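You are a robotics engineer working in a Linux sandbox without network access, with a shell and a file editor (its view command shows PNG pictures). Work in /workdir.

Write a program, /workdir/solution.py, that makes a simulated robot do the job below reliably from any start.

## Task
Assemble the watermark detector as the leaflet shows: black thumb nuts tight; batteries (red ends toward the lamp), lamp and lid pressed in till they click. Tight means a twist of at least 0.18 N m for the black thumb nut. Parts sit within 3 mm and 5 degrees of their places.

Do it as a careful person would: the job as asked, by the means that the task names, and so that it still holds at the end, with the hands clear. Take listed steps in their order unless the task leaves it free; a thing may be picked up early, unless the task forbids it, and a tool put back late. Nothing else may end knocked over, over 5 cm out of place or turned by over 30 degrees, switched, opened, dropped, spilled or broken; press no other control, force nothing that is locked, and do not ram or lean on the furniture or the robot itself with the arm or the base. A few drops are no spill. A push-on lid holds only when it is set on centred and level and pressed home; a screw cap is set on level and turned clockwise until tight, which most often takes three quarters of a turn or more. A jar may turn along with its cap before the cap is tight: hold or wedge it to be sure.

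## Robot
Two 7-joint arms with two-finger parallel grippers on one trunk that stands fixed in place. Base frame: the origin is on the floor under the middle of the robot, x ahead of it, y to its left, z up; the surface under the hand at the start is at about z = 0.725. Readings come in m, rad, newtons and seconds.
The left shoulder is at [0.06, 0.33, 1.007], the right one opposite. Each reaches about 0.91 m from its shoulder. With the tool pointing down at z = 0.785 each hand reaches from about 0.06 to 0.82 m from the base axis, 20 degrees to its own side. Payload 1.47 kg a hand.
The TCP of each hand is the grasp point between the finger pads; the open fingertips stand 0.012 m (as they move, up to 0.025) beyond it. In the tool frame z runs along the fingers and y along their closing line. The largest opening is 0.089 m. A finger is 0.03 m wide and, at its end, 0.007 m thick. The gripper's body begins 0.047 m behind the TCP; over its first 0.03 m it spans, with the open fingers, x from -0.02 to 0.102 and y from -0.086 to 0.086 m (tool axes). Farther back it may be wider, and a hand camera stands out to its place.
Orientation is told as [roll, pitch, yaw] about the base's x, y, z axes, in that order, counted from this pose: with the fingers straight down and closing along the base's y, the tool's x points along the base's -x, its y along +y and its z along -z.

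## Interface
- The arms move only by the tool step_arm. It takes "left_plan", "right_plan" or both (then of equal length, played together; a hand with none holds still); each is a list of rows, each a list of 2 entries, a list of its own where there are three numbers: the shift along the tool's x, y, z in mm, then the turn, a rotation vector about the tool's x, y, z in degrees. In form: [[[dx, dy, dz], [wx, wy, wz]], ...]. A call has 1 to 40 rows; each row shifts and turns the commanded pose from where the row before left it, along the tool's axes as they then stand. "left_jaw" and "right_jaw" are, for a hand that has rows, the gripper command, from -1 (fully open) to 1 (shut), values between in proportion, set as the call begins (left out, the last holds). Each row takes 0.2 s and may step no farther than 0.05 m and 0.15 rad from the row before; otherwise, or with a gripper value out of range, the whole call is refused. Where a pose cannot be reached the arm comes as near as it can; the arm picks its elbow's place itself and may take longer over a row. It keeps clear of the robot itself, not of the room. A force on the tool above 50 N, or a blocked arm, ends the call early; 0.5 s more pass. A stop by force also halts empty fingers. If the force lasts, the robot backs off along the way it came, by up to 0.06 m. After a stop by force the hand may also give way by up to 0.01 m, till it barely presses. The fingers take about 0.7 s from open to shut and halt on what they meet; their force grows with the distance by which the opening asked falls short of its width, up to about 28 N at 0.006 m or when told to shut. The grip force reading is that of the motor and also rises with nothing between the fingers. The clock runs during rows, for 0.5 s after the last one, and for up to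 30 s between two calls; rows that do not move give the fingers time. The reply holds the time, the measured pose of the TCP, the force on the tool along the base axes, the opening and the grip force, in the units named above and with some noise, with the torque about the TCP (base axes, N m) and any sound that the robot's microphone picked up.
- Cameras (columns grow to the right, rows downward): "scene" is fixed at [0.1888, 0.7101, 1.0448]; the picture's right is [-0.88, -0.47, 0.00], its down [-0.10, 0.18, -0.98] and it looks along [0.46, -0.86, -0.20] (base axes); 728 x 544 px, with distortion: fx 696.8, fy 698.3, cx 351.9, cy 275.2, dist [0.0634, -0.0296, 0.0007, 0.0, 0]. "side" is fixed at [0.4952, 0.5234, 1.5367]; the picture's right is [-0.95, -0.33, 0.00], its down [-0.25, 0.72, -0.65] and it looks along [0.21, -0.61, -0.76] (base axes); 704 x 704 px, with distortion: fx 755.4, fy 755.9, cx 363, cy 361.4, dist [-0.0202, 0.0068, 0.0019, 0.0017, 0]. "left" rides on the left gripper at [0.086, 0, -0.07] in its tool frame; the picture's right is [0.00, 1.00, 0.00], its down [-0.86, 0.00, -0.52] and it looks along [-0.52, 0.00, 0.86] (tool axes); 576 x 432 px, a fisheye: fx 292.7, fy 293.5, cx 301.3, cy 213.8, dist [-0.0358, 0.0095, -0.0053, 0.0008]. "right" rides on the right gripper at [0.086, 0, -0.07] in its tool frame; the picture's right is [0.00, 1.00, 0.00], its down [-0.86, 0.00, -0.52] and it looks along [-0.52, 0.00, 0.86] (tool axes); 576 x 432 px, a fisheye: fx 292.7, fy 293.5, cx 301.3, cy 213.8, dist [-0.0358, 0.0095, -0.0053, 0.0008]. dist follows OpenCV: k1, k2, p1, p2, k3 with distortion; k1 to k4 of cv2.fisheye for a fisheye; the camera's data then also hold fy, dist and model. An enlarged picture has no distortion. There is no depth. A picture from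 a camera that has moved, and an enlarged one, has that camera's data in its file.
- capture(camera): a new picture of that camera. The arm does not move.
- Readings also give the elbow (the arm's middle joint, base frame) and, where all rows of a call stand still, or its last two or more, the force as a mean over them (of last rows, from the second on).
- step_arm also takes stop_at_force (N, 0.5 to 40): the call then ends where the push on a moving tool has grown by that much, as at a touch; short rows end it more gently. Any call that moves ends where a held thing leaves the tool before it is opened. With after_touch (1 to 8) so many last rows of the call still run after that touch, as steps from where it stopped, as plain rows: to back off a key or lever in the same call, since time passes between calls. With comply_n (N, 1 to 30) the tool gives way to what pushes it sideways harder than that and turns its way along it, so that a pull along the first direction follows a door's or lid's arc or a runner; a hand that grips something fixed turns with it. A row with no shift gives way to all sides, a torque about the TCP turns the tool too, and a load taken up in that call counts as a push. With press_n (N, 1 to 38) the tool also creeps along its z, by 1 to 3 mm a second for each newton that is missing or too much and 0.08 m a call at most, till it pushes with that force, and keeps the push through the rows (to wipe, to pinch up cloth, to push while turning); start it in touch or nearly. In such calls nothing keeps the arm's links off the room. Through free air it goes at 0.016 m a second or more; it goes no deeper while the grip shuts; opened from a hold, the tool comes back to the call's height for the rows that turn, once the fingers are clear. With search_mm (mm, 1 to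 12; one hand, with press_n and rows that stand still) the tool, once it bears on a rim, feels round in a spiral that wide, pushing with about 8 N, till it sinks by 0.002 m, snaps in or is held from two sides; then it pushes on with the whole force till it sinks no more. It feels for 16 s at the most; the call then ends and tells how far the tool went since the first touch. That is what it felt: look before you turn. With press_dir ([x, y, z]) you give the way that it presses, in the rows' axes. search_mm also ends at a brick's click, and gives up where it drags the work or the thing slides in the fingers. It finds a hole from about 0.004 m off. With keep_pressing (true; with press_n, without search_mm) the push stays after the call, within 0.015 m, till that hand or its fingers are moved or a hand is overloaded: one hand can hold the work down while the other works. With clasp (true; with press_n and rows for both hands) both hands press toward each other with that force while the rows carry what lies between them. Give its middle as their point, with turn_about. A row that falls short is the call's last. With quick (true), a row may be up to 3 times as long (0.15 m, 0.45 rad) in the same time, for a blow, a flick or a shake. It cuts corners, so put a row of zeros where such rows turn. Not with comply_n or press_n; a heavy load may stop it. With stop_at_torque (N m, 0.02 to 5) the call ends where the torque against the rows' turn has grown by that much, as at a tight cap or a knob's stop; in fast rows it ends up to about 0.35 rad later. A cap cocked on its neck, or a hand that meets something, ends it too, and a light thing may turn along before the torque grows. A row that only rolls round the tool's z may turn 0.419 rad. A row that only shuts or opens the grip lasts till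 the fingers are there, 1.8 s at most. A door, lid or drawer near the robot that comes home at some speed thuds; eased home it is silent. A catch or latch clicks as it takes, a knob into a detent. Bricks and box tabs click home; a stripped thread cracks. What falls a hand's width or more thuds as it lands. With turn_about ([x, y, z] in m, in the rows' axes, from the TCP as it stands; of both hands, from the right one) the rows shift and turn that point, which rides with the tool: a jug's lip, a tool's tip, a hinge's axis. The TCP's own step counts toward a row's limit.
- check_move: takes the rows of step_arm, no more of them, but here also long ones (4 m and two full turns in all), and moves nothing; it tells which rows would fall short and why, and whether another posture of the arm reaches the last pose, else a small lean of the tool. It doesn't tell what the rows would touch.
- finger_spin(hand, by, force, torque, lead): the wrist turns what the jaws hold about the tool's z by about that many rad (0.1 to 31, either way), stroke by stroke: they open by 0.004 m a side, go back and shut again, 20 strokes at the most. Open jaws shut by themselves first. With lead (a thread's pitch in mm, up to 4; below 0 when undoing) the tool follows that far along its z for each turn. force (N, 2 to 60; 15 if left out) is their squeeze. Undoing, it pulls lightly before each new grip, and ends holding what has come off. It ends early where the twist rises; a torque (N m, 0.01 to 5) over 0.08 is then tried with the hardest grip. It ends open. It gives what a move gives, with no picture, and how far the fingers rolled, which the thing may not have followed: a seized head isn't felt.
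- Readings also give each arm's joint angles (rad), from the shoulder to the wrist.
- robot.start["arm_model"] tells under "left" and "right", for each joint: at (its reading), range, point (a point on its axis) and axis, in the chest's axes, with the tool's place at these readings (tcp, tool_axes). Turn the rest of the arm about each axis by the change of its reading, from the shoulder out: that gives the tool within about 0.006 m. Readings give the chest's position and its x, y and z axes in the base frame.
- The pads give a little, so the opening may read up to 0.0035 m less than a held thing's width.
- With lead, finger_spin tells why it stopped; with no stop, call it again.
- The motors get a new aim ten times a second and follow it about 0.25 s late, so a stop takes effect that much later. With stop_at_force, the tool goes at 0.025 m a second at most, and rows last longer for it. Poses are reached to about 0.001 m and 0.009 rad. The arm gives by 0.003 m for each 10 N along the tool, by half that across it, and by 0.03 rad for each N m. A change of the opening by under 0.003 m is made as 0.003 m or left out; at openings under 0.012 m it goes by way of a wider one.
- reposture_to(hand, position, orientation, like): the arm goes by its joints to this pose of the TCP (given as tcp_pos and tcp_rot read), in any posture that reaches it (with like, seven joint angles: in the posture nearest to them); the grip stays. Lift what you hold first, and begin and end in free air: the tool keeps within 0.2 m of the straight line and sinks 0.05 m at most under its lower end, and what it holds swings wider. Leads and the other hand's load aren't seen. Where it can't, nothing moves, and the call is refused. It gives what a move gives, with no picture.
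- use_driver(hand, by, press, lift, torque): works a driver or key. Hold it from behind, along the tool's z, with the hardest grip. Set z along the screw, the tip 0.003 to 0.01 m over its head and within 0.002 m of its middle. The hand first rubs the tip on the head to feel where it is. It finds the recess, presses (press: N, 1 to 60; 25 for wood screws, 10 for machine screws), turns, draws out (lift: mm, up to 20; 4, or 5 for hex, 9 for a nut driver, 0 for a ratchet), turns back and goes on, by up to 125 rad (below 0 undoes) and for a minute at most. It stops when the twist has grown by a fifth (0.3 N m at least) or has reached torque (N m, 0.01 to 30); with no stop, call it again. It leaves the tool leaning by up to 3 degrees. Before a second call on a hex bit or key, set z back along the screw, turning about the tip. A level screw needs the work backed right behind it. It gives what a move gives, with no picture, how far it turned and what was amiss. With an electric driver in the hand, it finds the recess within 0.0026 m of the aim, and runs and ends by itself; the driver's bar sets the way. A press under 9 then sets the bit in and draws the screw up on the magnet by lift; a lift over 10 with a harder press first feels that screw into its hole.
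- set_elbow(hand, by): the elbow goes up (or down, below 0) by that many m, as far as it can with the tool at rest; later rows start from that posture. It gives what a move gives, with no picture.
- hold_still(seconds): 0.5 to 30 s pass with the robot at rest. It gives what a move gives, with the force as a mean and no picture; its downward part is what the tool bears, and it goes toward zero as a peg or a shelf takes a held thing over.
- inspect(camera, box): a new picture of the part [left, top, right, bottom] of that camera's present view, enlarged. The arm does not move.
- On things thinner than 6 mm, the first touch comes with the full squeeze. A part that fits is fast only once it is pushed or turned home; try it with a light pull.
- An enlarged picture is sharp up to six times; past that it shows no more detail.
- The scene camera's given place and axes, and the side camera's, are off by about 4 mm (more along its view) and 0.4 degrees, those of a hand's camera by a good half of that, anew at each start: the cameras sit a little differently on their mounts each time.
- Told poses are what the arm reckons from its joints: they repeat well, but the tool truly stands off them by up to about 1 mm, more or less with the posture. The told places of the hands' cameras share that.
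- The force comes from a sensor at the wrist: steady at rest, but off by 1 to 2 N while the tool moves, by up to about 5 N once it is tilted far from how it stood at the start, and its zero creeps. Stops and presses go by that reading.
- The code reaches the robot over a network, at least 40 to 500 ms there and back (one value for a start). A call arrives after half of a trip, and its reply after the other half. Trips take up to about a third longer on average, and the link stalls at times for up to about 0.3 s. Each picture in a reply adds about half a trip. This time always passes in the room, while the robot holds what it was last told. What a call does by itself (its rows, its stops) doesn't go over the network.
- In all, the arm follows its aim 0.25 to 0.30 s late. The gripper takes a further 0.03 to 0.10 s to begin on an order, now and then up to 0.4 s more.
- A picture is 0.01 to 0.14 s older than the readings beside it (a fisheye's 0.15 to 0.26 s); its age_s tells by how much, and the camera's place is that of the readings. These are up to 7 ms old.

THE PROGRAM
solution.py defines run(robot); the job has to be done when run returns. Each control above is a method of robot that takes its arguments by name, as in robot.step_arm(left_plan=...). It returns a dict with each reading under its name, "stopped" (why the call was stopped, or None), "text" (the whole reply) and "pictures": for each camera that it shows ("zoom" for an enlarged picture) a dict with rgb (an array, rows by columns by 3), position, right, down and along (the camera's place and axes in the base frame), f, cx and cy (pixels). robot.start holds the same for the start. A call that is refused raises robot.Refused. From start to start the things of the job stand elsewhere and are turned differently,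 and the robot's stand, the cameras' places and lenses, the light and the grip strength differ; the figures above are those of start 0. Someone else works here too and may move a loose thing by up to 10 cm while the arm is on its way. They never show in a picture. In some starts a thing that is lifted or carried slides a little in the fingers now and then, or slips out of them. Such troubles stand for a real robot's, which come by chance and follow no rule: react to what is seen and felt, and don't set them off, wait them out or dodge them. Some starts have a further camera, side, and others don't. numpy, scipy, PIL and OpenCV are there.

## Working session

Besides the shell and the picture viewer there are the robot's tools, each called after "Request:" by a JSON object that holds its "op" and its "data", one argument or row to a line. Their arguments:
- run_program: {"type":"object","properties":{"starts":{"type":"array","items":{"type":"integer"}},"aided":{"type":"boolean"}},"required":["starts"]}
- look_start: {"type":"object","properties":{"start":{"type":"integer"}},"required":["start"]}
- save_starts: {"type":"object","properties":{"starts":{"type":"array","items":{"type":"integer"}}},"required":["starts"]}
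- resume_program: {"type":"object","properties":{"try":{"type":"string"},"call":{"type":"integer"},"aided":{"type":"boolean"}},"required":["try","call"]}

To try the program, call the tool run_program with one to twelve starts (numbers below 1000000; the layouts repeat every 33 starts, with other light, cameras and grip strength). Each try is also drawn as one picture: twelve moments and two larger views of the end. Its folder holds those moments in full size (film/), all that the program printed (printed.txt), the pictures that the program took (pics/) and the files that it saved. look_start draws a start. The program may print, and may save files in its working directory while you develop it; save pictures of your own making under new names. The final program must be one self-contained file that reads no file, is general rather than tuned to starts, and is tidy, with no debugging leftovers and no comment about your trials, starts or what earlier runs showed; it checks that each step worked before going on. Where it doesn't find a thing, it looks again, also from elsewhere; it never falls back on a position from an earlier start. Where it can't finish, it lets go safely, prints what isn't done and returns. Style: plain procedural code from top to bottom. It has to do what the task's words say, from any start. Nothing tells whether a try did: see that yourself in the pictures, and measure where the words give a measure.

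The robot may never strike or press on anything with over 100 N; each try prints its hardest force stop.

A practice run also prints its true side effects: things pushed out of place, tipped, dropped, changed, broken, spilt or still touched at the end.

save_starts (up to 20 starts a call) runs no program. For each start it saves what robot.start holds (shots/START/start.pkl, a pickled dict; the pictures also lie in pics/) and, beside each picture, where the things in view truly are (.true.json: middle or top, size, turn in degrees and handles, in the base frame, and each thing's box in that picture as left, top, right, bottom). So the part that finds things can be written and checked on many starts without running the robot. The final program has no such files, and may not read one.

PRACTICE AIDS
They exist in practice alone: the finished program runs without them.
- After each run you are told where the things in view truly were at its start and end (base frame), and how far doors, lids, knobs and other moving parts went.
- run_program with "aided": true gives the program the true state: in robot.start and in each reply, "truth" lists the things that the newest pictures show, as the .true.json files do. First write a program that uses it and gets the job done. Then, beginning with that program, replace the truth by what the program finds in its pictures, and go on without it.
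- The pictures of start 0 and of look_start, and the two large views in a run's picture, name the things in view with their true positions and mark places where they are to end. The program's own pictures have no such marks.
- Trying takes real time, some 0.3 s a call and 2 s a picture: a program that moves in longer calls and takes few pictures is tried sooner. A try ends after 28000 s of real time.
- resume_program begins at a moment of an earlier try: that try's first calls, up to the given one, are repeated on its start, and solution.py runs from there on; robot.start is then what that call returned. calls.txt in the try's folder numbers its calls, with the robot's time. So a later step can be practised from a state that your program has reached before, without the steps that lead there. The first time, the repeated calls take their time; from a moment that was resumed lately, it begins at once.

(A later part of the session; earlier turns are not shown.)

```bash
cd /workdir; cat src/e_*.py
```

```text
# ---------------------------------------------------------------- planning

# seat: the part's middle in the base's frame; rim: how far above its seat it may first touch something;
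# rest: how far above its seat it stays until it is pressed or screwed home. All in millimetres.
Step = namedtuple("Step", "thing seat rim rest clicks")
STEPS = [
    Step(STAMP, (POCKET, 0, PLATE + 4), 16, 0, False),
    Step(BLOCK, (POCKET, 0, PLATE + 18), 8, 0, False),
    Step(FRAME, (POCKET, 0, PLATE + 31), 16, 0, False),
    Step(NUT, (POCKET, -POST, PLATE + 40.5), 10, 6, False),
    Step(NUT, (POCKET, POST, PLATE + 40.5), 10, 6, False),
    Step(FILTER, (SLOT, 0, PLATE + 21), 16, 0, False),
    Step(LAMP, (SOCKET, 0, PLATE + 16), 6, 1.3, True),
    Step(BATTERY, (TRAY, -9.5, PLATE + 7), 9, 4.6, True),
    Step(BATTERY, (TRAY, 9.5, PLATE + 7), 9, 4.6, True),
    Step(LID, (TRAY, 0, PLATE + 9.5), 14, 1.5, True),
]
TILTS = np.array([0, 15, -15, 30, -30, 45, 60]) * DEG
PAD = np.array([(x, 0, -z) for x in np.linspace(-15, 15, 16) for z in range(38)]) * MM
CAMERA_AND_WRIST = [box((70, 112), (-22, 22), (-104, -62), "finger"), box((27, 90), (-9, 9), (-150, -85), "finger"),
                    box((-48, 48), (-52, 52), (-300, -130), "finger")]
# Where the fingers can take hold of the base: how far along it, the width there, and the height of their tips.
HANDLES = [(33, 54.8, PLATE + 5), (SOCKET, 36.8, PLATE + 1.8), (TRAY - 8, 40, PLATE + 1.8)]
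# The axes along which a thing may be gripped, and what each costs; other things may be gripped along any.
GRIP_AXES = {FRAME.name: {0: 0}, NUT.name: {0: 0, 1: 0}, FILTER.name: {0: 2, 1: 0, 2: 0}, LAMP.name: {1: 0, 2: 0},
             BATTERY.name: {0: 0, 1: 2, 2: 2}}
ASIDES = {FILTER.name: (0, -6, 6, -12, 12), BATTERY.name: (0, -6, 6)}
DETOUR, SLIDE, TURN_OVER = 3.0, 2.0, 30.0


def seat_of(step):
    return pose(np.array(step.seat) * MM)


def built(count):
    """The solids of the base with its first parts in, in the base's frame."""
    return [(BASE.solids, np.eye(4))] + [(step.thing.solids, seat_of(step)) for step in STEPS[:count]]


def assembly(count):
    return [(solids, world.base @ T) for solids, T in built(count)]


def surroundings(part=None):
    """What stands on the table apart from the base and this part."""
    return [(other.thing.solids, other.pose) for other in world.loose if other is not part] + world.stands


def clearance(tools, gaps, bodies):
    """The least distance between the hand, at each of these poses and openings, and the bodies."""
    room = np.full(len(tools), np.inf)
    near = [(s, T) for solids, T in bodies for s in solids if len(tools)
            and norm(tools[:, :2, 3] - apply(T, s.centre)[:2], axis=1).min() < 0.17 + norm(s.half)]
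    if not near:
        return room
    centres = np.array([apply(T, s.centre) for s, T in near])
    frames, halves = np.array([T[:3, :3] for _, T in near]), np.array([s.half for s, _ in near])
    gaps = np.broadcast_to(np.round(gaps, 4), room.shape)
    for gap in np.unique(gaps):
        hand = gripper(min(gap, WIDE_OPEN)) + CAMERA_AND_WRIST
        middle, half = np.array([s.centre for s in hand]).T, np.array([s.half for s in hand]).T
        chosen = np.flatnonzero(gaps == gap)
        for some in np.array_split(chosen, 1 + len(chosen) * len(centres) // 4000):
            R, p = tools[some, None, :3, :3], tools[some, None, :3, 3]
            theirs = frames.swapaxes(-1, -2) @ R
            mine = np.broadcast_to(np.eye(3), theirs.shape)
            crossed = np.cross(mine[..., None, :], theirs[..., None, :, :]).reshape(theirs.shape[:2] + (9, 3))
            axes = np.concatenate([mine, theirs, unit(crossed)], 2)
            apart = axes @ ((centres - p)[..., None, :] @ R).swapaxes(-1, -2) - axes @ middle
            extent = np.abs(axes @ theirs.swapaxes(-1, -2)) @ halves[..., None] + np.abs(axes) @ half
            room[some] = (np.abs(apart) - extent).max(2).min((1, 2))
    return room


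def footprint(bodies):
    """The map's cells that lie under the bodies."""
    grid = np.zeros(world.bare.shape, np.uint8)
    for solids, T in bodies:
        for s in solids:
            corners = apply(T, s.centre + s.half * np.array(list(product((-1, 1), repeat=3))))[:, :2]
            cells = np.round((corners - MAP_LOW) / MAP_STEP)[:, ::-1].astype(np.int32)
            cv2.fillConvexPoly(grid, cv2.convexHull(cells), 1)
    return grid > 0


def room_map(bodies):
    """For each cell of the map, the distance to the bodies, to anything unknown and to the table's edge."""
    in_front = MAP_LOW[0] + np.arange(len(world.bare))[:, None] * MAP_STEP < world.leaflets
    return distance_transform_edt((world.bare | world.covered) & in_front & ~footprint(bodies)) * MAP_STEP


def room_at(room, points):
    cells = np.clip(np.round((points[..., :2] - MAP_LOW) / MAP_STEP).astype(int), 0, np.array(room.shape) - 1)
    return room[cells[..., 0], cells[..., 1]]


def levelled(T):
    """The pose turned the least way that sets one of its axes upright."""
    k = np.abs(T[2, :3]).argmax()
    level = T.copy()
    level[:3, :3] = Rotation.align_vectors([UP], [T[:3, k] * np.sign(T[2, k])])[0].as_matrix() @ T[:3, :3]
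    return level


def lean_cost(tools):
    """The fingers should close level, and neither the camera nor the wrist may come down to the table."""
    tilt, slant = np.arcsin(np.clip(tools[..., 2, 0], -1, 1)), np.abs(tools[..., 2, 1])
    fine = (slant < 0.6) & (tools[..., 2, 2] < 0) & (tilt > -33 * DEG) & (tilt < 63 * DEG)
    return np.where(fine, (tilt / 0.6) ** 2 + (slant / 0.25) ** 2, np.inf)


def tips_over_table(tools, widths):
    up = tools[..., 2, :]
    return (up[..., 3] + up[..., 2] * reach_of_tips(widths) - np.abs(up[..., 0]) * 15 * MM
            - np.abs(up[..., 1]) * (widths / 2 + 13 * MM) - TABLE)


def holds(thing, T):
    """Ways to grip the thing as it lies level at T: tool pose in its own frame, width and cost."""
    for k, cost in GRIP_AXES.get(thing.name, {0: 0, 1: 0, 2: 0}).items():
        if abs(T[2, k]) > 0.5:
            continue
        width, height, depths, turns = 2 * thing.half[k], half_height(thing, T), (13, 10, 6.5, 3), (0, 180)
        if thing is NUT and abs(T[2, 2]) > 0.5:
            turns = (0, 30, 60, 180, 210, 240)
        elif thing is NUT or (thing is BATTERY and k > 0 and abs(T[2, 0]) < 0.5):
            height, depths = 0, (6.5, 3, 1.6)  # lying on its side, it is touched at half its height only
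        depths = [d * MM for d in depths if d * MM < T[2, 3] + height - TABLE - 0.9 * MM]
        for turn, tilt, depth, aside in product(turns, TILTS, depths, ASIDES.get(thing.name, [0])):
            hand = pose(yaw=np.arctan2(T[1, k], T[0, k]) + (turn - 90) * DEG, pitch=tilt) @ FINGERS_DOWN
            pad = apply(hand, PAD + UP * reach_of_tips(width))
            lift = height - depth - pad[:, 2].min()
            middle = pad[pad[:, 2] + lift < height].mean(0)
            hand[:3, 3] = T[:3, 3] + [-middle[0], -middle[1], lift] + aside * MM * unit(hand[:3, 0] * [1, 1, 0])
            wanted = min(depths[0], (10 if thing in (NUT, BATTERY) else 13) * MM)
            yield inv(T) @ hand, width, cost + ((depth - wanted) / (6 * MM)) ** 2 + abs(aside) * 0.03


def grasps(thing, *poses):
    """The ways to grip the thing that serve at all these poses."""
    rows = [row for T in poses for row in holds(thing, levelled(T))]
    grip, width, cost = (np.array([row[k] for row in rows]) for k in range(3))
    grip = grip.reshape(-1, 4, 4)
    for T in poses:
        cost = cost + np.where(tips_over_table(T @ grip, width) > 0.5 * MM, lean_cost(T @ grip), np.inf)
    keep = np.unique(np.round(grip, 4) + 0.0, axis=0, return_index=True)[1] if rows else np.arange(0)
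    keep = keep[np.isfinite(cost[keep])]
    return SimpleNamespace(grip=grip[keep], width=width[keep], cost=cost[keep])


def letting_go(width):
    return np.maximum(width + 6 * MM, 14 * MM)


def seatings(number, T):
    """The grasps of a part lying at T with which the fingers have room at its seat."""
    step = STEPS[number]
    key = (number, tuple(np.round(T[2, :3], 2)), round((T[2, 3] - TABLE) / MM))
    if key not in world.seatings:
        ways = grasps(step.thing, T)
        seats = seat_of(step) @ np.array(symmetries(step.thing))
        tools = seats[:, None] @ ways.grip
        lean = lean_cost(tools)
        i, j = np.nonzero((lean < (0.01 if step.thing is NUT else np.inf)) & (np.abs(tools[..., 2, 1]) < 0.1))
        raised = pose(UP * (step.rest + (step.thing is BATTERY) * 1.8) * MM) @ tools[i, j]
        room = np.minimum(*(clearance(raised, gap, built(number)) for gap in (ways.width[j], letting_go(ways.width[j]))))
        cost = ways.cost[j] + lean[i, j] + crowding(room, 0.8 * MM)
        i, j, cost = (x[np.isfinite(cost)] for x in (i, j, cost))
        world.seatings[key] = SimpleNamespace(grip=ways.grip[j], width=ways.width[j], seat=seats[i], cost=cost)
    return world.seatings[key]


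def effort(tools):
    """For each hand, the cost of working at these tool poses and of coming down to them."""
    high = tools.copy()
    high[..., 2, 3] = TRAVEL
    crowded = crowding(leaflet_room(tools), 8 * MM)
    return np.array([(strain(hand, tools) + strain(hand, high)) / 2 + crowded for hand in HANDS])


def picking_costs(T, ways, bodies):
    grips, index = np.unique(np.round(ways.grip, 6), axis=0, return_inverse=True)
    widths = np.zeros(len(grips))
    widths[index.ravel()] = ways.width
    return (effort(T @ grips) + crowding(clearance(T @ grips, widths + 12 * MM, bodies), 2 * MM))[:, index.ravel()]


def seating_effort(number, tools):
    """A nut is turned all the way round, so the hand needs room at every roll."""
    if STEPS[number].thing is NUT:
        return effort(tools) + crowding(leaflet_room(tools).min(-1, keepdims=True, initial=1), 8 * MM)
    return effort(tools)


def alike(tools, costs):
    """Of the tool poses that are turned alike, one for all, and for each hand the least of their costs."""
    _, first, group = np.unique(np.round(tools[:, :3, :3], 2) + 0.0, axis=0, return_index=True, return_inverse=True)
    least = np.full((2, len(first)), np.inf)
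    np.minimum.at(least, (slice(None), group.ravel()), costs)
    return tools[first], least[:, None]


def cheapest(costs, ways, **more):
    """The best of the ways by its costs for each hand; the hand that is at work already is slightly preferred."""
    costs = costs + np.array([[0.2 * (hand != world.active)] for hand in HANDS])
    if not np.isfinite(costs).any():
        return None
    h, k = np.unravel_index(costs.argmin(), costs.shape)
    return SimpleNamespace(**{**{name: values[k] for name, values in vars(ways).items()}, **more,
                              "hand": HANDS[h], "cost": costs[h, k]})


def direct_way(number, part):
    """How one hand can take the part to its seat; None if none can."""
    ways = seatings(number, part.pose)
    if not len(ways.cost):
        return None
    costs = ways.cost + picking_costs(part.pose, ways, surroundings(part) + assembly(number))
    return cheapest(costs + seating_effort(number, world.base @ ways.seat @ ways.grip), ways, part=part, goal=None)


def free_places(part, side):
    """Poses at which the part can be set down with this side up, those near the base and with much room first."""
    room = room_map(surroundings(part) + assembly(0))
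    spots = MAP_LOW + np.argwhere(room > norm(part.thing.half) + 15 * MM) * MAP_STEP
    middle = (world.base[:2, 3] + [0.45, 0]) / 2
    costs = norm(spots - middle, axis=1) - 2 * np.minimum(room_at(room, spots), 0.075)
    chosen = []
    for spot in spots[np.argsort(costs)[:3000]]:
        if len(chosen) < 10 and all(norm(spot - other) > 0.05 for other in chosen):
            chosen.append(spot)
    if not chosen:
        raise Trouble(f"there is no free place for the {part.thing.name}")
    return np.array([pose(np.r_[spot, 0], yaw) @ side for spot in chosen for yaw in np.arange(0, 360, 20) * DEG])


def quarter_turns(thing, T):
    """How many times the fingers have to turn the thing over till it stands as it will in its seat."""
    upright = max((T @ turn)[2, 2] for turn in symmetries(thing))
    return round(np.arccos(np.clip(upright, -1, 1)) / (np.pi / 2)) + (thing is LAMP and abs(T[2, 1]) > 0.7)


def onward(number, side):
    """The grasps that bring a part lying on this side nearer to its seat, with all that they cost each hand."""
    thing, ways = STEPS[number].thing, seatings(number, side)
    if len(ways.cost):
        return [(ways, ways.cost + seating_effort(number, world.base @ ways.seat @ ways.grip))]
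    turns = quarter_turns(thing, side)
    nearer = [grasps(thing, side, other) for other in sides(thing) if quarter_turns(thing, other) == turns - 1]
    return [(ways, np.tile(ways.cost + TURN_OVER * turns, (2, 1))) for ways in nearer if len(ways.cost)]


def detour(number, part, side):
    """How one hand can set the part down on this side where a hand can take it further; None if none can."""
    first = grasps(part.thing, part.pose, side)
    if not len(first.cost):
        return None
    bodies, goals, after = surroundings(part) + assembly(number), free_places(part, side), onward(number, side)
    picking = first.cost + picking_costs(part.pose, first, bodies)

    def roughly(ways, costs):
        grips, least = alike(ways.grip, costs)
        return (least + effort(goals[:, None] @ grips)).min((0, 2))

    rough = roughly(first, picking) + np.min([roughly(*way) for way in after] + [np.full(len(goals), np.inf)], 0)
    rough += np.arange(len(goals)) * 0.002
    options = []
    for goal in goals[[k for k in np.argsort(rough)[:6] if np.isfinite(rough[k])]]:
        way = cheapest(picking + picking_costs(goal, first, bodies), first, part=part, goal=goal)
        if way:
            way.cost += DETOUR + min((costs + picking_costs(goal, ways, bodies)).min() for ways, costs in after)
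            options.append(way)
    return best_way(options)


def best_way(ways):
    return min((way for way in ways if way and way.cost < np.inf), key=lambda way: way.cost, default=None)


def choose(number):
    """The best way to go on with this step."""
    thing = STEPS[number].thing
    parts = [part for part in world.loose if part.thing is thing]
    way = best_way(direct_way(number, part) for part in parts)
    if way and way.cost < DETOUR + 1:
        return way
    return best_way([way] + [detour(number, part, side) for part in parts for side in sides(thing)
                             if quarter_turns(thing, side) <= max(quarter_turns(thing, part.pose), not way)])


def outlook(number, bases):
    """What the steps from this one on would cost with the base at each of these places."""
    total, parts = np.zeros(len(bases)), list(world.loose)
    for n, step in list(enumerate(STEPS))[number:]:
        k = next((k for k, part in enumerate(parts) if part.thing is step.thing), None)
        part = None if k is None else parts.pop(k)
        T = part.pose if part and len(seatings(n, part.pose).cost) else RESTINGS[step.thing.name][0]
        ways, possible = seatings(n, T), np.isfinite(total)
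        picking = np.minimum(picking_costs(T, ways, surroundings(part)), DETOUR * (1 + (step.thing is FILTER)))
        tools, least = alike(ways.seat @ ways.grip, ways.cost + picking)
        total[possible] += (least + seating_effort(n, bases[possible, None] @ tools)).min((0, 2))
    return total


def between(start, end, share):
    return pose(start[:3, 3] + (end[:3, 3] - start[:3, 3]) * share,
                heading(start) + wrap(heading(end) - heading(start)) * share)


def tips_at(point, yaw, tilt, gap, depth):
    """The tool pose at which the fingertips, up to this depth, are centred on the point and reach down to it."""
    hand = pose(yaw=yaw, pitch=tilt) @ FINGERS_DOWN
    pad = apply(hand, PAD + UP * reach_of_tips(gap))
    lowest = pad[pad[:, 2] < pad[:, 2].min() + depth]
    return shifted(hand, point - np.r_[lowest[:, :2].mean(0), lowest[:, 2].min()])


def handles(number):
    """The grasps of the base, in its own frame, with room for the fingers."""
    grip, width, cost = map(np.array, zip(*[
        (tips_at(np.array([along, 0, low]) * MM, side, tilt, width * MM, 5 * MM), width * MM,
         (tilt / 0.6) ** 2 + 0.5 * (low < PLATE + 3))
        for (along, width, low), side, tilt in product(HANDLES, (0, np.pi), TILTS[:5])]))
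    cost += np.where(clearance(grip, width + 10 * MM, built(number)) > 0.5 * MM, 0, np.inf)
    return SimpleNamespace(grip=grip, width=width, cost=cost)


def better_place(number):
    """How to slide the base to where the remaining steps go better; None if it is best left where it is."""
    present = outlook(number, world.base[None])[0]
    if present < 2 * SLIDE + 0.5 * (len(STEPS) - number):
        return None
    offsets = np.array(list(product(np.arange(-0.16, 0.01, 0.02), np.arange(-0.12, 0.13, 0.02),
                                    np.arange(-90, 91, 15) * DEG)))
    goals = np.array([pose(world.base[:3, 3] + [x, y, 0], heading(world.base) + turn) for x, y, turn in offsets])
    paths = np.array([[between(world.base, goal, share) for share in np.linspace(0, 1, 13)] for goal in goals])
    rim = BASE.edges[(BASE.edges[:, 14] == 0) & (BASE.edges[:, 2] < 5.5 * MM)][::4, :3] * [1.02, 1.04, 0]
    room = room_at(room_map(surroundings()), rim @ paths[..., :3, :3].swapaxes(-1, -2) + paths[..., None, :3, 3]).min(2)
    clear = room.min(1) >= min(15 * MM, room[0, 0])
    goals, paths, offsets, room = (x[clear] for x in (goals, paths, offsets, room))
    ways = handles(number)
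    tools = paths[:, ::2, None] @ ways.grip
    sliding = ways.cost + effort(tools).max(2)
    sliding[np.array([np.abs(np.diff(roll_of(hand, tools), axis=1)).max(1) > 2 for hand in HANDS])] = np.inf
    costs = SLIDE + 15 * norm(offsets[:, :2], axis=1) + np.abs(offsets[:, 2]) + 0.5 * sliding.min((0, 2))
    costs += 40 * np.maximum(0.04 - room[:, -1], 0)
    some = np.flatnonzero(np.isfinite(costs))
    totals = np.full(len(goals), np.inf)
    totals[some] = costs[some] + outlook(number, goals[some])
    for k in np.argsort(totals)[:10]:
        crowded = clearance(tools[k].reshape(-1, 4, 4), np.tile(ways.width, 7) + 10 * MM, surroundings())
        way = cheapest(sliding[:, k] + crowding(crowded.reshape(7, -1).min(0), 4 * MM), ways, goal=goals[k])
        if way and totals[k] < present:
            return way
    return None
```

```bash
cd /workdir; cat src/f_*.py
```

```text
# ---------------------------------------------------------------- finding

OVERVIEW = [("left", 0.46, 0.2), ("left", 0.66, 0.16), ("right", 0.66, -0.22), ("right", 0.46, -0.26)]
CLOSER_LOOKS = [("right", 0.45, -0.42), ("right", 0.7, -0.42), ("right", 0.7, -0.18), ("right", 0.45, -0.12),
                ("left", 0.45, 0.08), ("left", 0.7, 0.06), ("left", 0.72, 0.3), ("left", 0.45, 0.3)]
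SURE, FAINT = 0.45, 0.3


def begin(robot):
    world.robot, world.reading, world.heard = robot, robot.start, []
    world.aim = {hand: tool(hand) for hand in HANDS}
    world.lens = {hand: robot.start["pictures"][hand] for hand in HANDS}
    world.camera_in_tool = {hand: inv(tool(hand)) @ camera_of(world.lens[hand]) for hand in HANDS}
    world.mount = {hand: np.eye(4) for hand in HANDS}
    world.base, world.held, world.active, world.placed, world.calibrated = None, None, HANDS[0], 0, []
    world.seatings, world.stands, world.loose, world.tint, world.last_seen = {}, [], [], {}, None
    world.fastened, world.handled, world.dismissed = set(), set(), []
    world.bare, world.paper, world.covered = np.zeros((3, *np.round((MAP_HIGH - MAP_LOW) / MAP_STEP).astype(int)), bool)
    for hand in HANDS:
        view = make_view(world.lens[hand], tool(hand), opening(hand), np.eye(4))
        world.tint[hand] = view.table
        note_table(view)


def note_table(view):
    """Adds the view to the map of the bare table; the leaflets stand where that ends at white paper."""
    tint, shown = top_view(view, plane(TABLE, MAP_LOW, MAP_HIGH - MAP_STEP / 2, MAP_STEP))
    world.bare |= binary_opening(shown & (likeness(tint, COLOUR_INDEX["table"]) > 0.3))
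    world.paper |= shown & (likeness(tint, COLOUR_INDEX["white"]) > 0.3)
    patches = label(binary_opening(world.bare | binary_erosion(world.covered, iterations=2), iterations=2))[0]
    table = patches == np.bincount(patches.ravel(), patches.ravel() > 0).argmax()
    ends = grey_closing(np.where(table.any(0), len(table) - table[::-1].argmax(0), 0), 7)
    papery = np.array([world.paper[end:end + 14, j].sum() > 2 and end > 0 for j, end in enumerate(ends)])
    papery = binary_opening(grey_closing(papery, 15), np.ones(15))
    world.leaflets = minimum_filter1d(np.where(papery, MAP_LOW[0] + (ends - 1) * MAP_STEP, 9.0), 7)


def missing():
    """The things still needed whose place is not known."""
    things = [BASE] * (world.base is None) + [step.thing for step in STEPS[world.placed:]]
    for part in world.loose:
        things.pop(next(k for k, thing in enumerate(things) if thing is part.thing))
    return things


def is_among(thing, things):
    return any(thing is other for other in things)


def companions(thing, T):
    """What goes with the thing at T and hides some of it."""
    if thing is BASE:
        return [(solids, T @ seat) for solids, seat in built(world.placed)[1:]]
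    return [(STANDS[thing.name], T)] if thing is FILTER and T[2, 2] > 0.99 and T[2, 3] < TABLE + 36 * MM else []


def laid(T, resting):
    """The resting pose at the place and heading of T."""
    return pose((T[0, 3], T[1, 3], 0), heading(T @ inv(resting))) @ resting


def recognise(thing, xy, view, restings):
    """The best fit of the thing, resting in one of these ways, near xy: its pose and score."""
    doubt, leeway = 0.015 * norm(view.camera[:3, 3] - np.r_[xy, TABLE]), (10, 10, 1.5, 0.3, 0.3, 10)
    best, found = -np.inf, (None, 0.0)
    for resting in restings:
        for guess, _ in scan(thing, resting, xy, view, 12 * MM + 0.3 * thing.half.max()):
            others = companions(thing, guess)
            T, score = judge(thing, guess, [view], leeway, others)
            if 0.2 < score < 0.6:
                T, score = best_of([(T, score)] + [judge(thing, shifted(guess, np.array([x, y, 0]) * MM), [view], leeway,
                                                         others) for x, y in product((-2, 2), repeat=2)])
            merit = score - 0.05 * ((T[2, 3] - resting[2, 3]) / doubt) ** 2 - 0.1 * (resting is not restings[0])
            if merit > best:
                best, found = merit, (laid(T, resting), score)
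    return found


def fathom(thing, views, xy, known):
    """The best fit of a thing near xy that may lie any way up, on the table or on something else."""
    middle, fits = meeting_point(thing, views, xy, known), []
    for resting in RESTINGS[thing.name] + distinct(thing, sides(thing))[1:]:
        for guess, _ in scan(thing, resting, (xy + middle[:2]) / 2, views[0], 20 * MM):
            T, score = judge(thing, guess, views, (10, 10, 0.5, 0.3, 0.3, 10), known)
            fits.append((laid(T, resting), score, 1.15))
    ups = sorted(product(range(-2, 3), repeat=3), key=lambda up: (abs(up[1]), -np.abs(up).max() / (norm(up) + 0.1)))
    attitudes = [twist(np.r_[0, 0, middle[2], Rotation.align_vectors([UP], [up])[0].as_rotvec()])
                 for up in ups if np.abs(up).max() == 2]
    guesses = [guess for T in distinct(thing, attitudes) for guess in scan(thing, T, middle[:2], views[0], 12 * MM)]
    for guess, _ in sorted(guesses, key=lambda guess: -guess[1])[:20]:
        T, _ = fit(thing, guess, views, [], (8, 8, 8, 15, 15, 15), (6, 4, 3))
        fits.append(judge(thing, T, views, (5, 5, 5, 10, 10, 10), known) + (1,))
    merits = [score * bonus * sum(outline(thing, T, view, known).count for view in views) ** 0.3
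              for T, score, bonus in fits]
    return fits[np.argmax(merits)][:2] if fits else (None, 0.0)


def examine(hand, thing, xy, known):
    """Looks from two sides at a thing that has been out of control; gives its pose and score."""
    point = np.r_[xy, TABLE + 25 * MM]
    targets, views = viewpoints(hand, point, 0.21), []
    if not len(targets):
        return None, 0.0
    rolls = roll_of(hand, targets)
    first = np.abs(rolls - last_joint(hand)).argmin()
    for target in targets[[first, np.abs(np.abs(rolls - rolls[first]) - 2).argmin()]]:
        travel(hand, target, WIDE_OPEN)
        views.append(look(hand, point, norm(thing.half) + 35 * MM))
    return fathom(thing, views, xy, known)


def remember(thing, T):
    bodies = [(thing.solids, T)]
    if thing is BASE:
        world.base = T
    else:
        world.loose.append(SimpleNamespace(thing=thing, pose=T, misses=0))
    if thing.name in STANDS and np.allclose(T[2], RESTINGS[thing.name][0][2]):
        bodies.append((STANDS[thing.name], T))
        world.stands.append(bodies[-1])
    world.covered |= maximum_filter(footprint(bodies), 11 if thing is BASE else 7)


def look_for(hand, x, y, height, tilt=31 * DEG):
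    """Looks down on this part of the table for whatever is missing; each likely patch gets a closer look."""
    use(hand)
    target = viewpoint(hand, np.array([x, y, TABLE]), height, 0.0, tilt)
    while (strain(hand, target) > 1 or leaflet_room(target) < 0.02) and target[0, 3] > 0.35:
        target = shifted(target, (-0.02, 0, 0))
    travel(hand, target, None if world.held and world.held.hand == hand else WIDE_OPEN)
    view = look(hand)
    low, high = np.maximum(np.array([x, y]) - height, MAP_LOW), np.minimum(np.array([x, y]) + height, MAP_HIGH)
    things = {thing.name: thing for thing in missing()}
    for thing in [things[name] for name in things if name not in world.handled]:
        for xy in blobs(thing, view, low, high, [])[:4]:
            taken = [part.pose[:2, 3] for part in world.loose]
            taken += [] if world.base is None else [T[:2, 3] for _, T in assembly(world.placed)[1:]]
            if not is_among(thing, missing()) or any(norm(xy - other) < 15 * MM for other in taken):
                continue
            close = look(hand, np.r_[xy, TABLE + 15 * MM], norm(thing.half) + 25 * MM)
            T, score = recognise(thing, xy, close, RESTINGS[thing.name])
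            if score > SURE and all(norm(T[:2, 3] - other) > 13 * MM for other in taken):
                remember(thing, T)
    note_table(view)
    for thing in [things[name] for name in things if name in world.handled and world.base is not None]:
        known = surroundings() + assembly(world.placed)
        for xy in blobs(thing, view, low, high, known)[:2]:
            if is_among(thing, missing()) and sum(norm(xy - other) < 30 * MM for other in world.dismissed) < 2:
                T, score = examine(hand, thing, xy, known)
                if score > SURE:
                    remember(thing, T)
                world.dismissed.append(xy)


def find(things):
    """Looks where something was last seen, then all over the table, until these things are found."""
    places = [place + (0.38,) for place in OVERVIEW] + [place + (0.28, 10 * DEG) for place in CLOSER_LOOKS]
    if world.last_seen is not None:
        x, y = world.last_seen[:2]
        places.sort(key=lambda place: (place[3] < 0.3, np.hypot(place[1] - x, place[2] - y)))
        hand = "left" if y > 0 else "right"
        places = [(hand, x + 0.02, y, 0.28), (hand, x, y, 0.28, 0.0)] + places
    world.dismissed = []
    for place in places:
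        if any(is_among(thing, missing()) for thing in things):
            look_for(*place)
    lacking = [thing.name for thing in things if is_among(thing, missing())]
    if lacking:
        raise Trouble("found no " + " and no ".join(lacking))


def fit_base(view, others):
    """Brings the base's pose up to date from a view of it."""
    guess = pose((world.base[0, 3], world.base[1, 3], TABLE), heading(world.base))
    T, share = fit(BASE, guess, [view], others, (3, 3, 0.4, 0.03, 0.03, 2))
    if share < 0.6:
        wider = fit(BASE, guess, [view], others, (10, 10, 0.4, 0.03, 0.03, 6), (9, 6, 3, 1.6, 0.9, 0.6))
        T, share = best_of([(T, share), wider])
    if share < 0.35:
        world.last_seen, world.base = world.base[:3, 3], None
        raise Trouble("the base is not where it was")
    world.base = T


def calibrate(hand):
    """Finds how the camera truly sits on the hand, from views of the base from several sides."""
    middle = apply(world.base, UP * PLATE * MM)
    targets = viewpoints(hand, middle, 0.24)
    if len(targets) < 8 or hand in world.calibrated:
        return
    use(hand)
    sights = []
    for target in targets[np.linspace(0, len(targets) - 1, 4).astype(int)][::1 if last_joint(hand) < 0 else -1]:
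        travel(hand, target, WIDE_OPEN)
        view = look(hand, middle, 0.11)
        T, share = fit(BASE, world.base, [view], assembly(world.placed)[1:], (10, 10, 10, 3, 3, 3),
                       (6, 3, 1.6, 0.9, 0.6, 0.6))
        if share > 0.5:
            sights.append((view.told, inv(view.camera) @ T))
    if len(sights) < 4:
        world.last_seen, world.base = middle, None
        raise Trouble("the base is not where it was")

    def misses(x):
        base, scale = pose((x[6], x[7], TABLE), x[8]), np.repeat([0.4 * MM, 0.003], 3)
        rows = [untwist(inv(base) @ told @ twist(x[:6]) @ seen) / scale for told, seen in sights]
        return np.concatenate(rows + [x[:6] / np.repeat([4 * MM, 0.005], 3)])

    x = least_squares(misses, np.r_[np.zeros(6), world.base[:2, 3], heading(world.base)], loss="soft_l1", x_scale=MM).x
    world.mount[hand], world.base = twist(x[:6]), pose((x[6], x[7], TABLE), x[8])
    world.calibrated.append(hand)
```

```bash
cd /workdir; cat src/g_*.py
```

```text
# ---------------------------------------------------------------- handling

NUDGES = [(0, 0)] * 2 + [(r * np.cos(k * 1.05), r * np.sin(k * 1.05)) for r in (0.8, 1.6) for k in (0, 3, 1, 4, 2, 5)]
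ROLL, PITCH, NUT_GAP, OVER_NUT = 2.5, 1 * MM, 36 * MM, 21.8 * MM
ATTEMPTS = 10
TIGHT = 0.235  # N m: the twist asked for, with a margin


def forget(part):
    world.last_seen = part.pose[:3, 3]
    world.loose = [other for other in world.loose if other is not part]


def sight(hand, part):
    """Brings the part's pose up to date from close by."""
    thing, before, others = part.thing, part.pose, assembly(world.placed)
    view = look(hand, before[:3, 3], norm(thing.half) + 15 * MM)
    T, score = judge(thing, before, view, (10, 10, 0.2, 0.3, 0.3, 10), others)
    anew, better = recognise(thing, before[:2, 3], view)
    if better > score + 0.05:
        T, score = judge(thing, anew, view, (3, 3, 0.2, 0.3, 0.3, 3), others)
    if score < FAINT:
        forget(part)
        raise Trouble(f"the {thing.name} is not where it was")
    part.pose = T = min((T @ turn for turn in symmetries(thing)), key=lambda other: norm(other - before))
    moved = untwist(inv(before) @ T)
    if norm(moved[:3]) > 12 * MM or norm(moved[3:]) > 16 * DEG or abs(T[2, 3] - before[2, 3]) > 2.5 * MM:
        raise Trouble(f"the {thing.name} lies otherwise than it seemed")


def close_on(hand, target, width, spare, name):
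    """Comes down on the thing, feeling its way, and grips it."""
    glide(hand, straight(world.aim[hand], shifted(target, UP * 0.03), 0.02), width + spare)
    if move(hand, shifted(target, UP * MM), 0.005, stop_at_force=6, settle=1):
        raise Trouble(f"the fingers met something on the way down to the {name}")
    home_in(hand, target, 0.7 * MM, 3)
    play(hand, [], 0.0, settle=1)
    if abs(opening(hand) - width) > 2.5 * MM:
        raise Trouble(f"the fingers did not close on the {name}")


def let_go(hand, gap):
    play(hand, [], gap, settle=2)
    world.held = None
    rise(hand, 0.04)


def pick(way):
    hand, part = way.hand, way.part
    use(hand)
    travel(hand, shifted(part.pose @ way.grip, UP * 0.05), min(way.width + 30 * MM, WIDE_OPEN))
    sight(hand, part)
    close_on(hand, part.pose @ way.grip, way.width, 12 * MM, part.thing.name)
    off = untwist(inv(tool(hand)) @ part.pose @ way.grip)
    way.held, world.held = twist(off * [1, 0, 1, 0, 1, 0]) @ inv(way.grip), way
    glide(hand, straight(world.aim[hand], shifted(world.aim[hand], UP * 0.02), 0.005))


def set_down(way, goal):
    hand = way.hand
    use(hand)
    travel(hand, shifted(goal @ inv(way.held), UP * 0.025))
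    if not lower(hand, 0.035, 4, 0.003):
        raise Trouble(f"the {way.part.thing.name} did not come to rest on the table")
    way.part.pose = shifted(goal, ((tool(hand) @ way.held)[:3, 3] - goal[:3, 3]) * [1, 1, 0])
    let_go(hand, way.width + 12 * MM)


def put_aside(way):
    """Sets the held part down on a free spot of the table, lying as it lay before."""
    part = way.part
    resting = on_table(part.thing, shifted(part.pose, -part.pose[:3, 3]))
    goals = np.array([pose(np.r_[spot, 0], yaw) @ resting
                      for spot in free_spots(part) for yaw in np.arange(0, 360, 30) * DEG])
    tools = goals @ inv(way.held)
    room = clearance(tools, way.width + 12 * MM, surroundings(part) + assembly(world.placed))
    costs = effort(tools)[HANDS.index(way.hand)] + crowding(room, 2 * MM) + np.arange(len(goals)) * 0.002
    set_down(way, goals[costs.argmin()])


def slide_base(way):
    """Draws the base over the table to its new place."""
    hand, others = way.hand, assembly(world.placed)[1:]
    use(hand)
    travel(hand, shifted(world.base @ way.grip, UP * 0.07), WIDE_OPEN)
    fit_base(look(hand, apply(world.base, UP * PLATE * MM), 0.11), others)
    start = world.base
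    close_on(hand, start @ way.grip, way.width, 10 * MM, BASE.name)
    stopped = play(hand, [between(start, way.goal, share) @ way.grip for share in np.arange(1, 37) / 36], settle=2)
    T = tool(hand) @ inv(way.grip)
    world.base = pose((T[0, 3], T[1, 3], TABLE), heading(T))
    world.covered |= maximum_filter(footprint(assembly(0)), 11)
    let_go(hand, way.width + 10 * MM)
    rise(hand, 0.03, WIDE_OPEN)
    fit_base(look(hand, apply(world.base, UP * PLATE * MM), 0.11), assembly(world.placed)[1:])
    if stopped:
        raise Trouble("the base did not slide freely")


def fetch(number):
    """Gets the part for this step into a hand that can seat it."""
    thing = STEPS[number].thing
    for _ in range(4):
        find([BASE])
        if not any(part.thing is thing for part in world.loose):
            find([thing])
        way = choose(number)
        if way is None:
            way = better_place(number)
            if way is None:
                break
            slide_base(way)
            continue
        calibrate(way.hand)
        pick(way)
        if way.goal is None:
            return way
        set_down(way, way.goal)
    raise Trouble(f"no hand can take the {thing.name} to its place")


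def measure(number, way):
    """Sees the held part and the base in one picture; the part may have slid in the fingers."""
    hand, thing = way.hand, way.part.thing
    T, axes = tool(hand) @ way.held, tool(hand)[:3, :3]
    seat = (world.base @ way.seat)[:3, 3]
    view = look(hand, (T[:3, 3] + seat) / 2, 0.065)
    fit_base(view, assembly(number)[1:] + [(thing.solids, T)])
    T, score = judge(thing, T, view, (2, 1, 0.3, 0.5, 1, 0.5), assembly(number), axes=axes)
    slid, better = max((judge(thing, shifted(T, axes @ [dx, 0, dz] * MM), view, (4, 1, 4, 0.5, 6, 0.5),
                              assembly(number), axes=axes) for dx, dz in ((0, 0), (0, 4), (0, 8), (-4, 2), (4, 2))),
                       key=lambda f: f[1])
    if max(score, better) > 0.05:
        way.held = inv(tool(hand)) @ (slid if better > 1.12 * score else T)


def insert(number, way):
    """Lowers the held part into its seat, and tries a little to the side where it catches on the rim."""
    hand, step = way.hand, STEPS[number]

    def above(height, nudge=(0, 0)):
        return shifted(world.base @ way.seat @ inv(way.held), np.r_[nudge, height] * MM)

    travel(hand, above(step.rim + 30))
    measure(number, way)
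    glide(hand, straight(world.aim[hand], above(step.rim + 10), 0.01))
    measure(number, way)
    for nudge in NUDGES:
        move(hand, above(step.rim + 3), 0.004, settle=2, stop_at_force=10)
        if opening(hand) < way.width - 3 * MM:
            break
        measure(number, way)
        home_in(hand, above(step.rim + 2.5, nudge))
        lower(hand, (step.rim - step.rest + 5) * MM)
        if tool(hand)[2, 3] < above(step.rest + 2)[2, 3]:
            let_go(hand, letting_go(way.width))
            world.loose = [part for part in world.loose if part is not way.part]
            world.placed += 1
            return
        glide(hand, straight(world.aim[hand], at_height(world.aim[hand], above(step.rim + 3)[2, 3]), 0.004))
    raise Trouble(f"the {step.thing.name} does not go into its seat")


def seat_height(number):
    """Looks at the part that was put in, and gives how far above its seat it is. If it is not there, it counts as
    loose again, unless it is a nut that has been turned on its thread."""
    step = STEPS[number]
    point = (world.base @ seat_of(step))[:3, 3]
    hand = max(HANDS, key=lambda h: len(viewpoints(h, point, 0.19)) + 12 * (h == world.active))
    use(hand)
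    targets = viewpoints(hand, point, 0.19)
    nearest = np.abs(roll_of(hand, targets) - last_joint(hand)).argmin()
    askew = []
    for turn in (0, 8, 16):
        travel(hand, targets[(nearest + turn) % len(targets)], WIDE_OPEN)
        view = look(hand, point, 0.075)
        fit_base(view, assembly(world.placed)[1:])
        seat = world.base @ seat_of(step)
        others = [body for k, body in enumerate(assembly(world.placed)) if k != number + 1]
        T, score = max((judge(step.thing, shifted(seat, UP * dz * MM), view, (0.3, 0.3, 3, 2, 2, 1), others)
                        for dz in np.arange(0, step.rest + 3.1, 3)), key=lambda f: f[1])
        height = T[2, 3] - seat[2, 3]
        if score > SURE and height < (step.rest + 2.5) * MM and T[2, 2] > np.cos((5 + step.rest) * DEG):
            return height
        askew += [judge(step.thing, shifted(seat, UP * dz * MM), view, (4, 4, 4, 10, 10, 6), others)
                  for dz in np.linspace(0, step.rim, 4)]
    if number not in world.fastened:
        T, score = max(askew, key=lambda f: f[1])
        world.placed, world.last_seen = number, point
        if score > FAINT:
            world.loose.append(SimpleNamespace(thing=step.thing, pose=T))
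    raise Trouble(f"the {step.thing.name} does not sit in its place")


def press(number):
    """Presses the part home with the closed fingertips until it clicks."""
    step = STEPS[number]
    top = np.array(step.seat) * MM + UP * step.thing.half[2]
    grips = np.array([tips_at(top, yaw * DEG, tilt, 0.0, 0.5 * MM) for yaw in range(0, 360, 90) for tilt in TILTS[:5]])
    tools = world.base @ grips
    costs = effort(tools) + 3 * lean_cost(tools) + crowding(clearance(grips, 0.0, built(number)), 1.5 * MM)
    way = cheapest(costs + 0.05 * norm(tools - tool(world.active), axis=(1, 2)), SimpleNamespace(target=tools))
    if way is None:
        raise Trouble(f"no hand can press on the {step.thing.name}")
    calibrate(way.hand)
    use(way.hand)
    travel(way.hand, shifted(way.target, UP * 0.02), 0.0)
    world.heard = []
    for force in (20, 33):
        home_in(way.hand, shifted(way.target, UP * (step.rest + 3) * MM), 0.7 * MM, 3)
        lower(way.hand, (step.rest + 6 + 0.5 * force) * MM, force, 0.001)
        glide(way.hand, straight(world.aim[way.hand], shifted(way.target, UP * 0.012), 0.005))
        if any("snap" in line or "click" in line for line in world.heard):
            return
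    if seat_height(number) > 0.7 * MM:
        raise Trouble(f"the {step.thing.name} has not clicked home")


def turn(hand, by, row=0.41, **options):
    """Rolls the tool about its axis; going forward it sinks with the thread."""
    count = int(abs(by) / row) + 1
    whole = np.array([0, 0, max(by, 0) / (2 * np.pi) * PITCH, 0, 0, by])
    return play(hand, [world.aim[hand] @ twist(whole * (i + 1) / count) for i in range(count)], **options)


def twist_felt(hand):
    return world.reading[hand + "_torque"][2]


def see_posts(hand):
    fit_base(look(hand, apply(world.base, np.array([POCKET - 20, 0, PLATE]) * MM), 0.085), assembly(world.placed)[1:])


def stroke(hand, angle, gently):
    """Turns the gripped nut till the angle or the wrist's range is used up, the fingers begin to slide down it, or it
    is tight. The hand bears on it, so that the base stays put. Gives the angle turned and whether it is tight."""
    first, level, tight = last_joint(hand), tool(hand)[2, 3], False
    last = min(first + angle, ROLL)
    move(hand, shifted(world.aim[hand], -UP * (3 if gently else 1) * MM), settle=2)
    while not tight and last_joint(hand) < last - 0.2 and tool(hand)[2, 3] > level - 1.5 * MM:
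        by, row = (min(last - last_joint(hand), 0.6), 0.101) if gently else (last - last_joint(hand), 0.41)
        stopped = turn(hand, by, row, settle=2, stop_at_torque=float(np.clip(TIGHT - twist_felt(hand), 0.1, 0.3)))
        if stopped and "torque" not in world.reading["stopped"]:
            raise Trouble(f"the turning was stopped ({world.reading['stopped']})")
        tight = stopped or twist_felt(hand) > TIGHT - 0.02
        if not tight and twist_felt(hand) > 0.08:
            see_posts(hand)
    move(hand, at_height(world.aim[hand], tool(hand)[2, 3]))
    return last_joint(hand) - first, tight


def screw(number, height, turns, gently):
    """Turns the nut down its post, stroke by stroke. Gives the angle turned and whether it ended tight."""
    def over_nut(hand, angle):
        left = max(height - angle / (2 * np.pi) * PITCH, 0)
        return rolled(hand, (world.base @ seat_of(STEPS[number]))[:3, 3] + UP * (left + OVER_NUT), -UP, -ROLL)

    way = cheapest(np.diag(effort(np.array([over_nut(hand, 0) for hand in HANDS])))[:, None], SimpleNamespace())
    if way is None:
        raise Trouble("no hand can turn the nut")
    hand, turned = way.hand, 0.0
    calibrate(hand)
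    use(hand)
    travel(hand, shifted(over_nut(hand, 0), UP * 0.04), 0.06)
    see_posts(hand)
    close_on(hand, over_nut(hand, 0), 2 * NUT.half[0], 10 * MM, NUT.name)
    world.fastened.add(number)
    for _ in range(12):
        angle, tight = stroke(hand, turns * 2 * np.pi - turned, gently)
        turned += angle
        if tight or turned > turns * 2 * np.pi - 0.5:
            break
        play(hand, [], NUT_GAP, settle=1)
        turn(hand, -ROLL - last_joint(hand))
        move(hand, at_height(world.aim[hand], over_nut(hand, turned)[2, 3]), settle=1)
        play(hand, [], 0.0, settle=1)
    let_go(hand, NUT_GAP)
    return turned, tight


def run_down(number):
    """Runs the nut down its post till it is nearly on the frame."""
    for _ in range(3):
        height = seat_height(number)
        if height < 2.2 * MM:
            return
        screw(number, height, min(height / PITCH - 1, 5), False)
    raise Trouble("the nut does not run down its post")


def tighten(numbers):
    """Tightens the nuts by turns, so that the frame stays level, until neither gives any more."""
    for round_ in range(8):
        turned, tight = screw(numbers[round_ % 2], 1.5 * MM * (round_ < 2), 4, True)
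        if not tight:
            raise Trouble("the nut does not get tight")
        if round_ >= 2 and turned < 0.25:
            return
    raise Trouble("the nuts keep giving way")


def carry_out(number):
    step = STEPS[number]
    if world.placed <= number:
        insert(number, fetch(number))
    find([BASE])
    if step.thing is NUT:
        run_down(number)
        if STEPS[number - 1].thing is NUT:
            tighten((number, number - 1))
    else:
        seat_height(number)
        if step.clicks:
            press(number)


def recover():
    """Frees the hand after trouble: a part that it still holds is set down, one that it has lost is looked for."""
    way, hand = world.held, world.held.hand if world.held else world.active
    world.aim = {side: tool(side) for side in HANDS}
    if way and opening(hand) < 2 * MM:
        way.part.pose, world.held = tool(hand), None
        forget(way.part)
    if world.held is None:
        play(hand, [], opening(hand) + 8 * MM, settle=2)
    rise(hand, max(TRAVEL - tool(hand)[2, 3], 0))
    if world.held:
        find([BASE])
        put_aside(way)


def persist(work, *arguments):
    """Tries the work again after each trouble, up to a limit; tells whether it got done."""
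    for attempt in range(ATTEMPTS):
        try:
            if attempt:
                recover()
            work(*arguments)
            return True
        except Trouble as trouble:
            print("Trouble:", trouble)
    return False


def prepare():
    """Finds the base and the parts, and draws the base to where the hands can work on it."""
    for place in OVERVIEW:
        look_for(*place, 0.38)
    find([BASE])
    try:
        find(missing())
    except Trouble as trouble:
        print("So far", trouble)
    for _ in range(2):
        way = better_place(0)
        if way:
            calibrate(way.hand)
            slide_base(way)


def clear_hands():
    for hand in HANDS:
        park(hand)


def run(robot):
    begin(robot)
    done = 0
    if persist(prepare):
        while done < len(STEPS) and persist(carry_out, done):
            done += 1
    if done < len(STEPS):
        print("Not done:", ", ".join(step.thing.name for step in STEPS[done:]))
        persist(recover)
    else:
        print("The detector is assembled.")
    persist(clear_hands)
```

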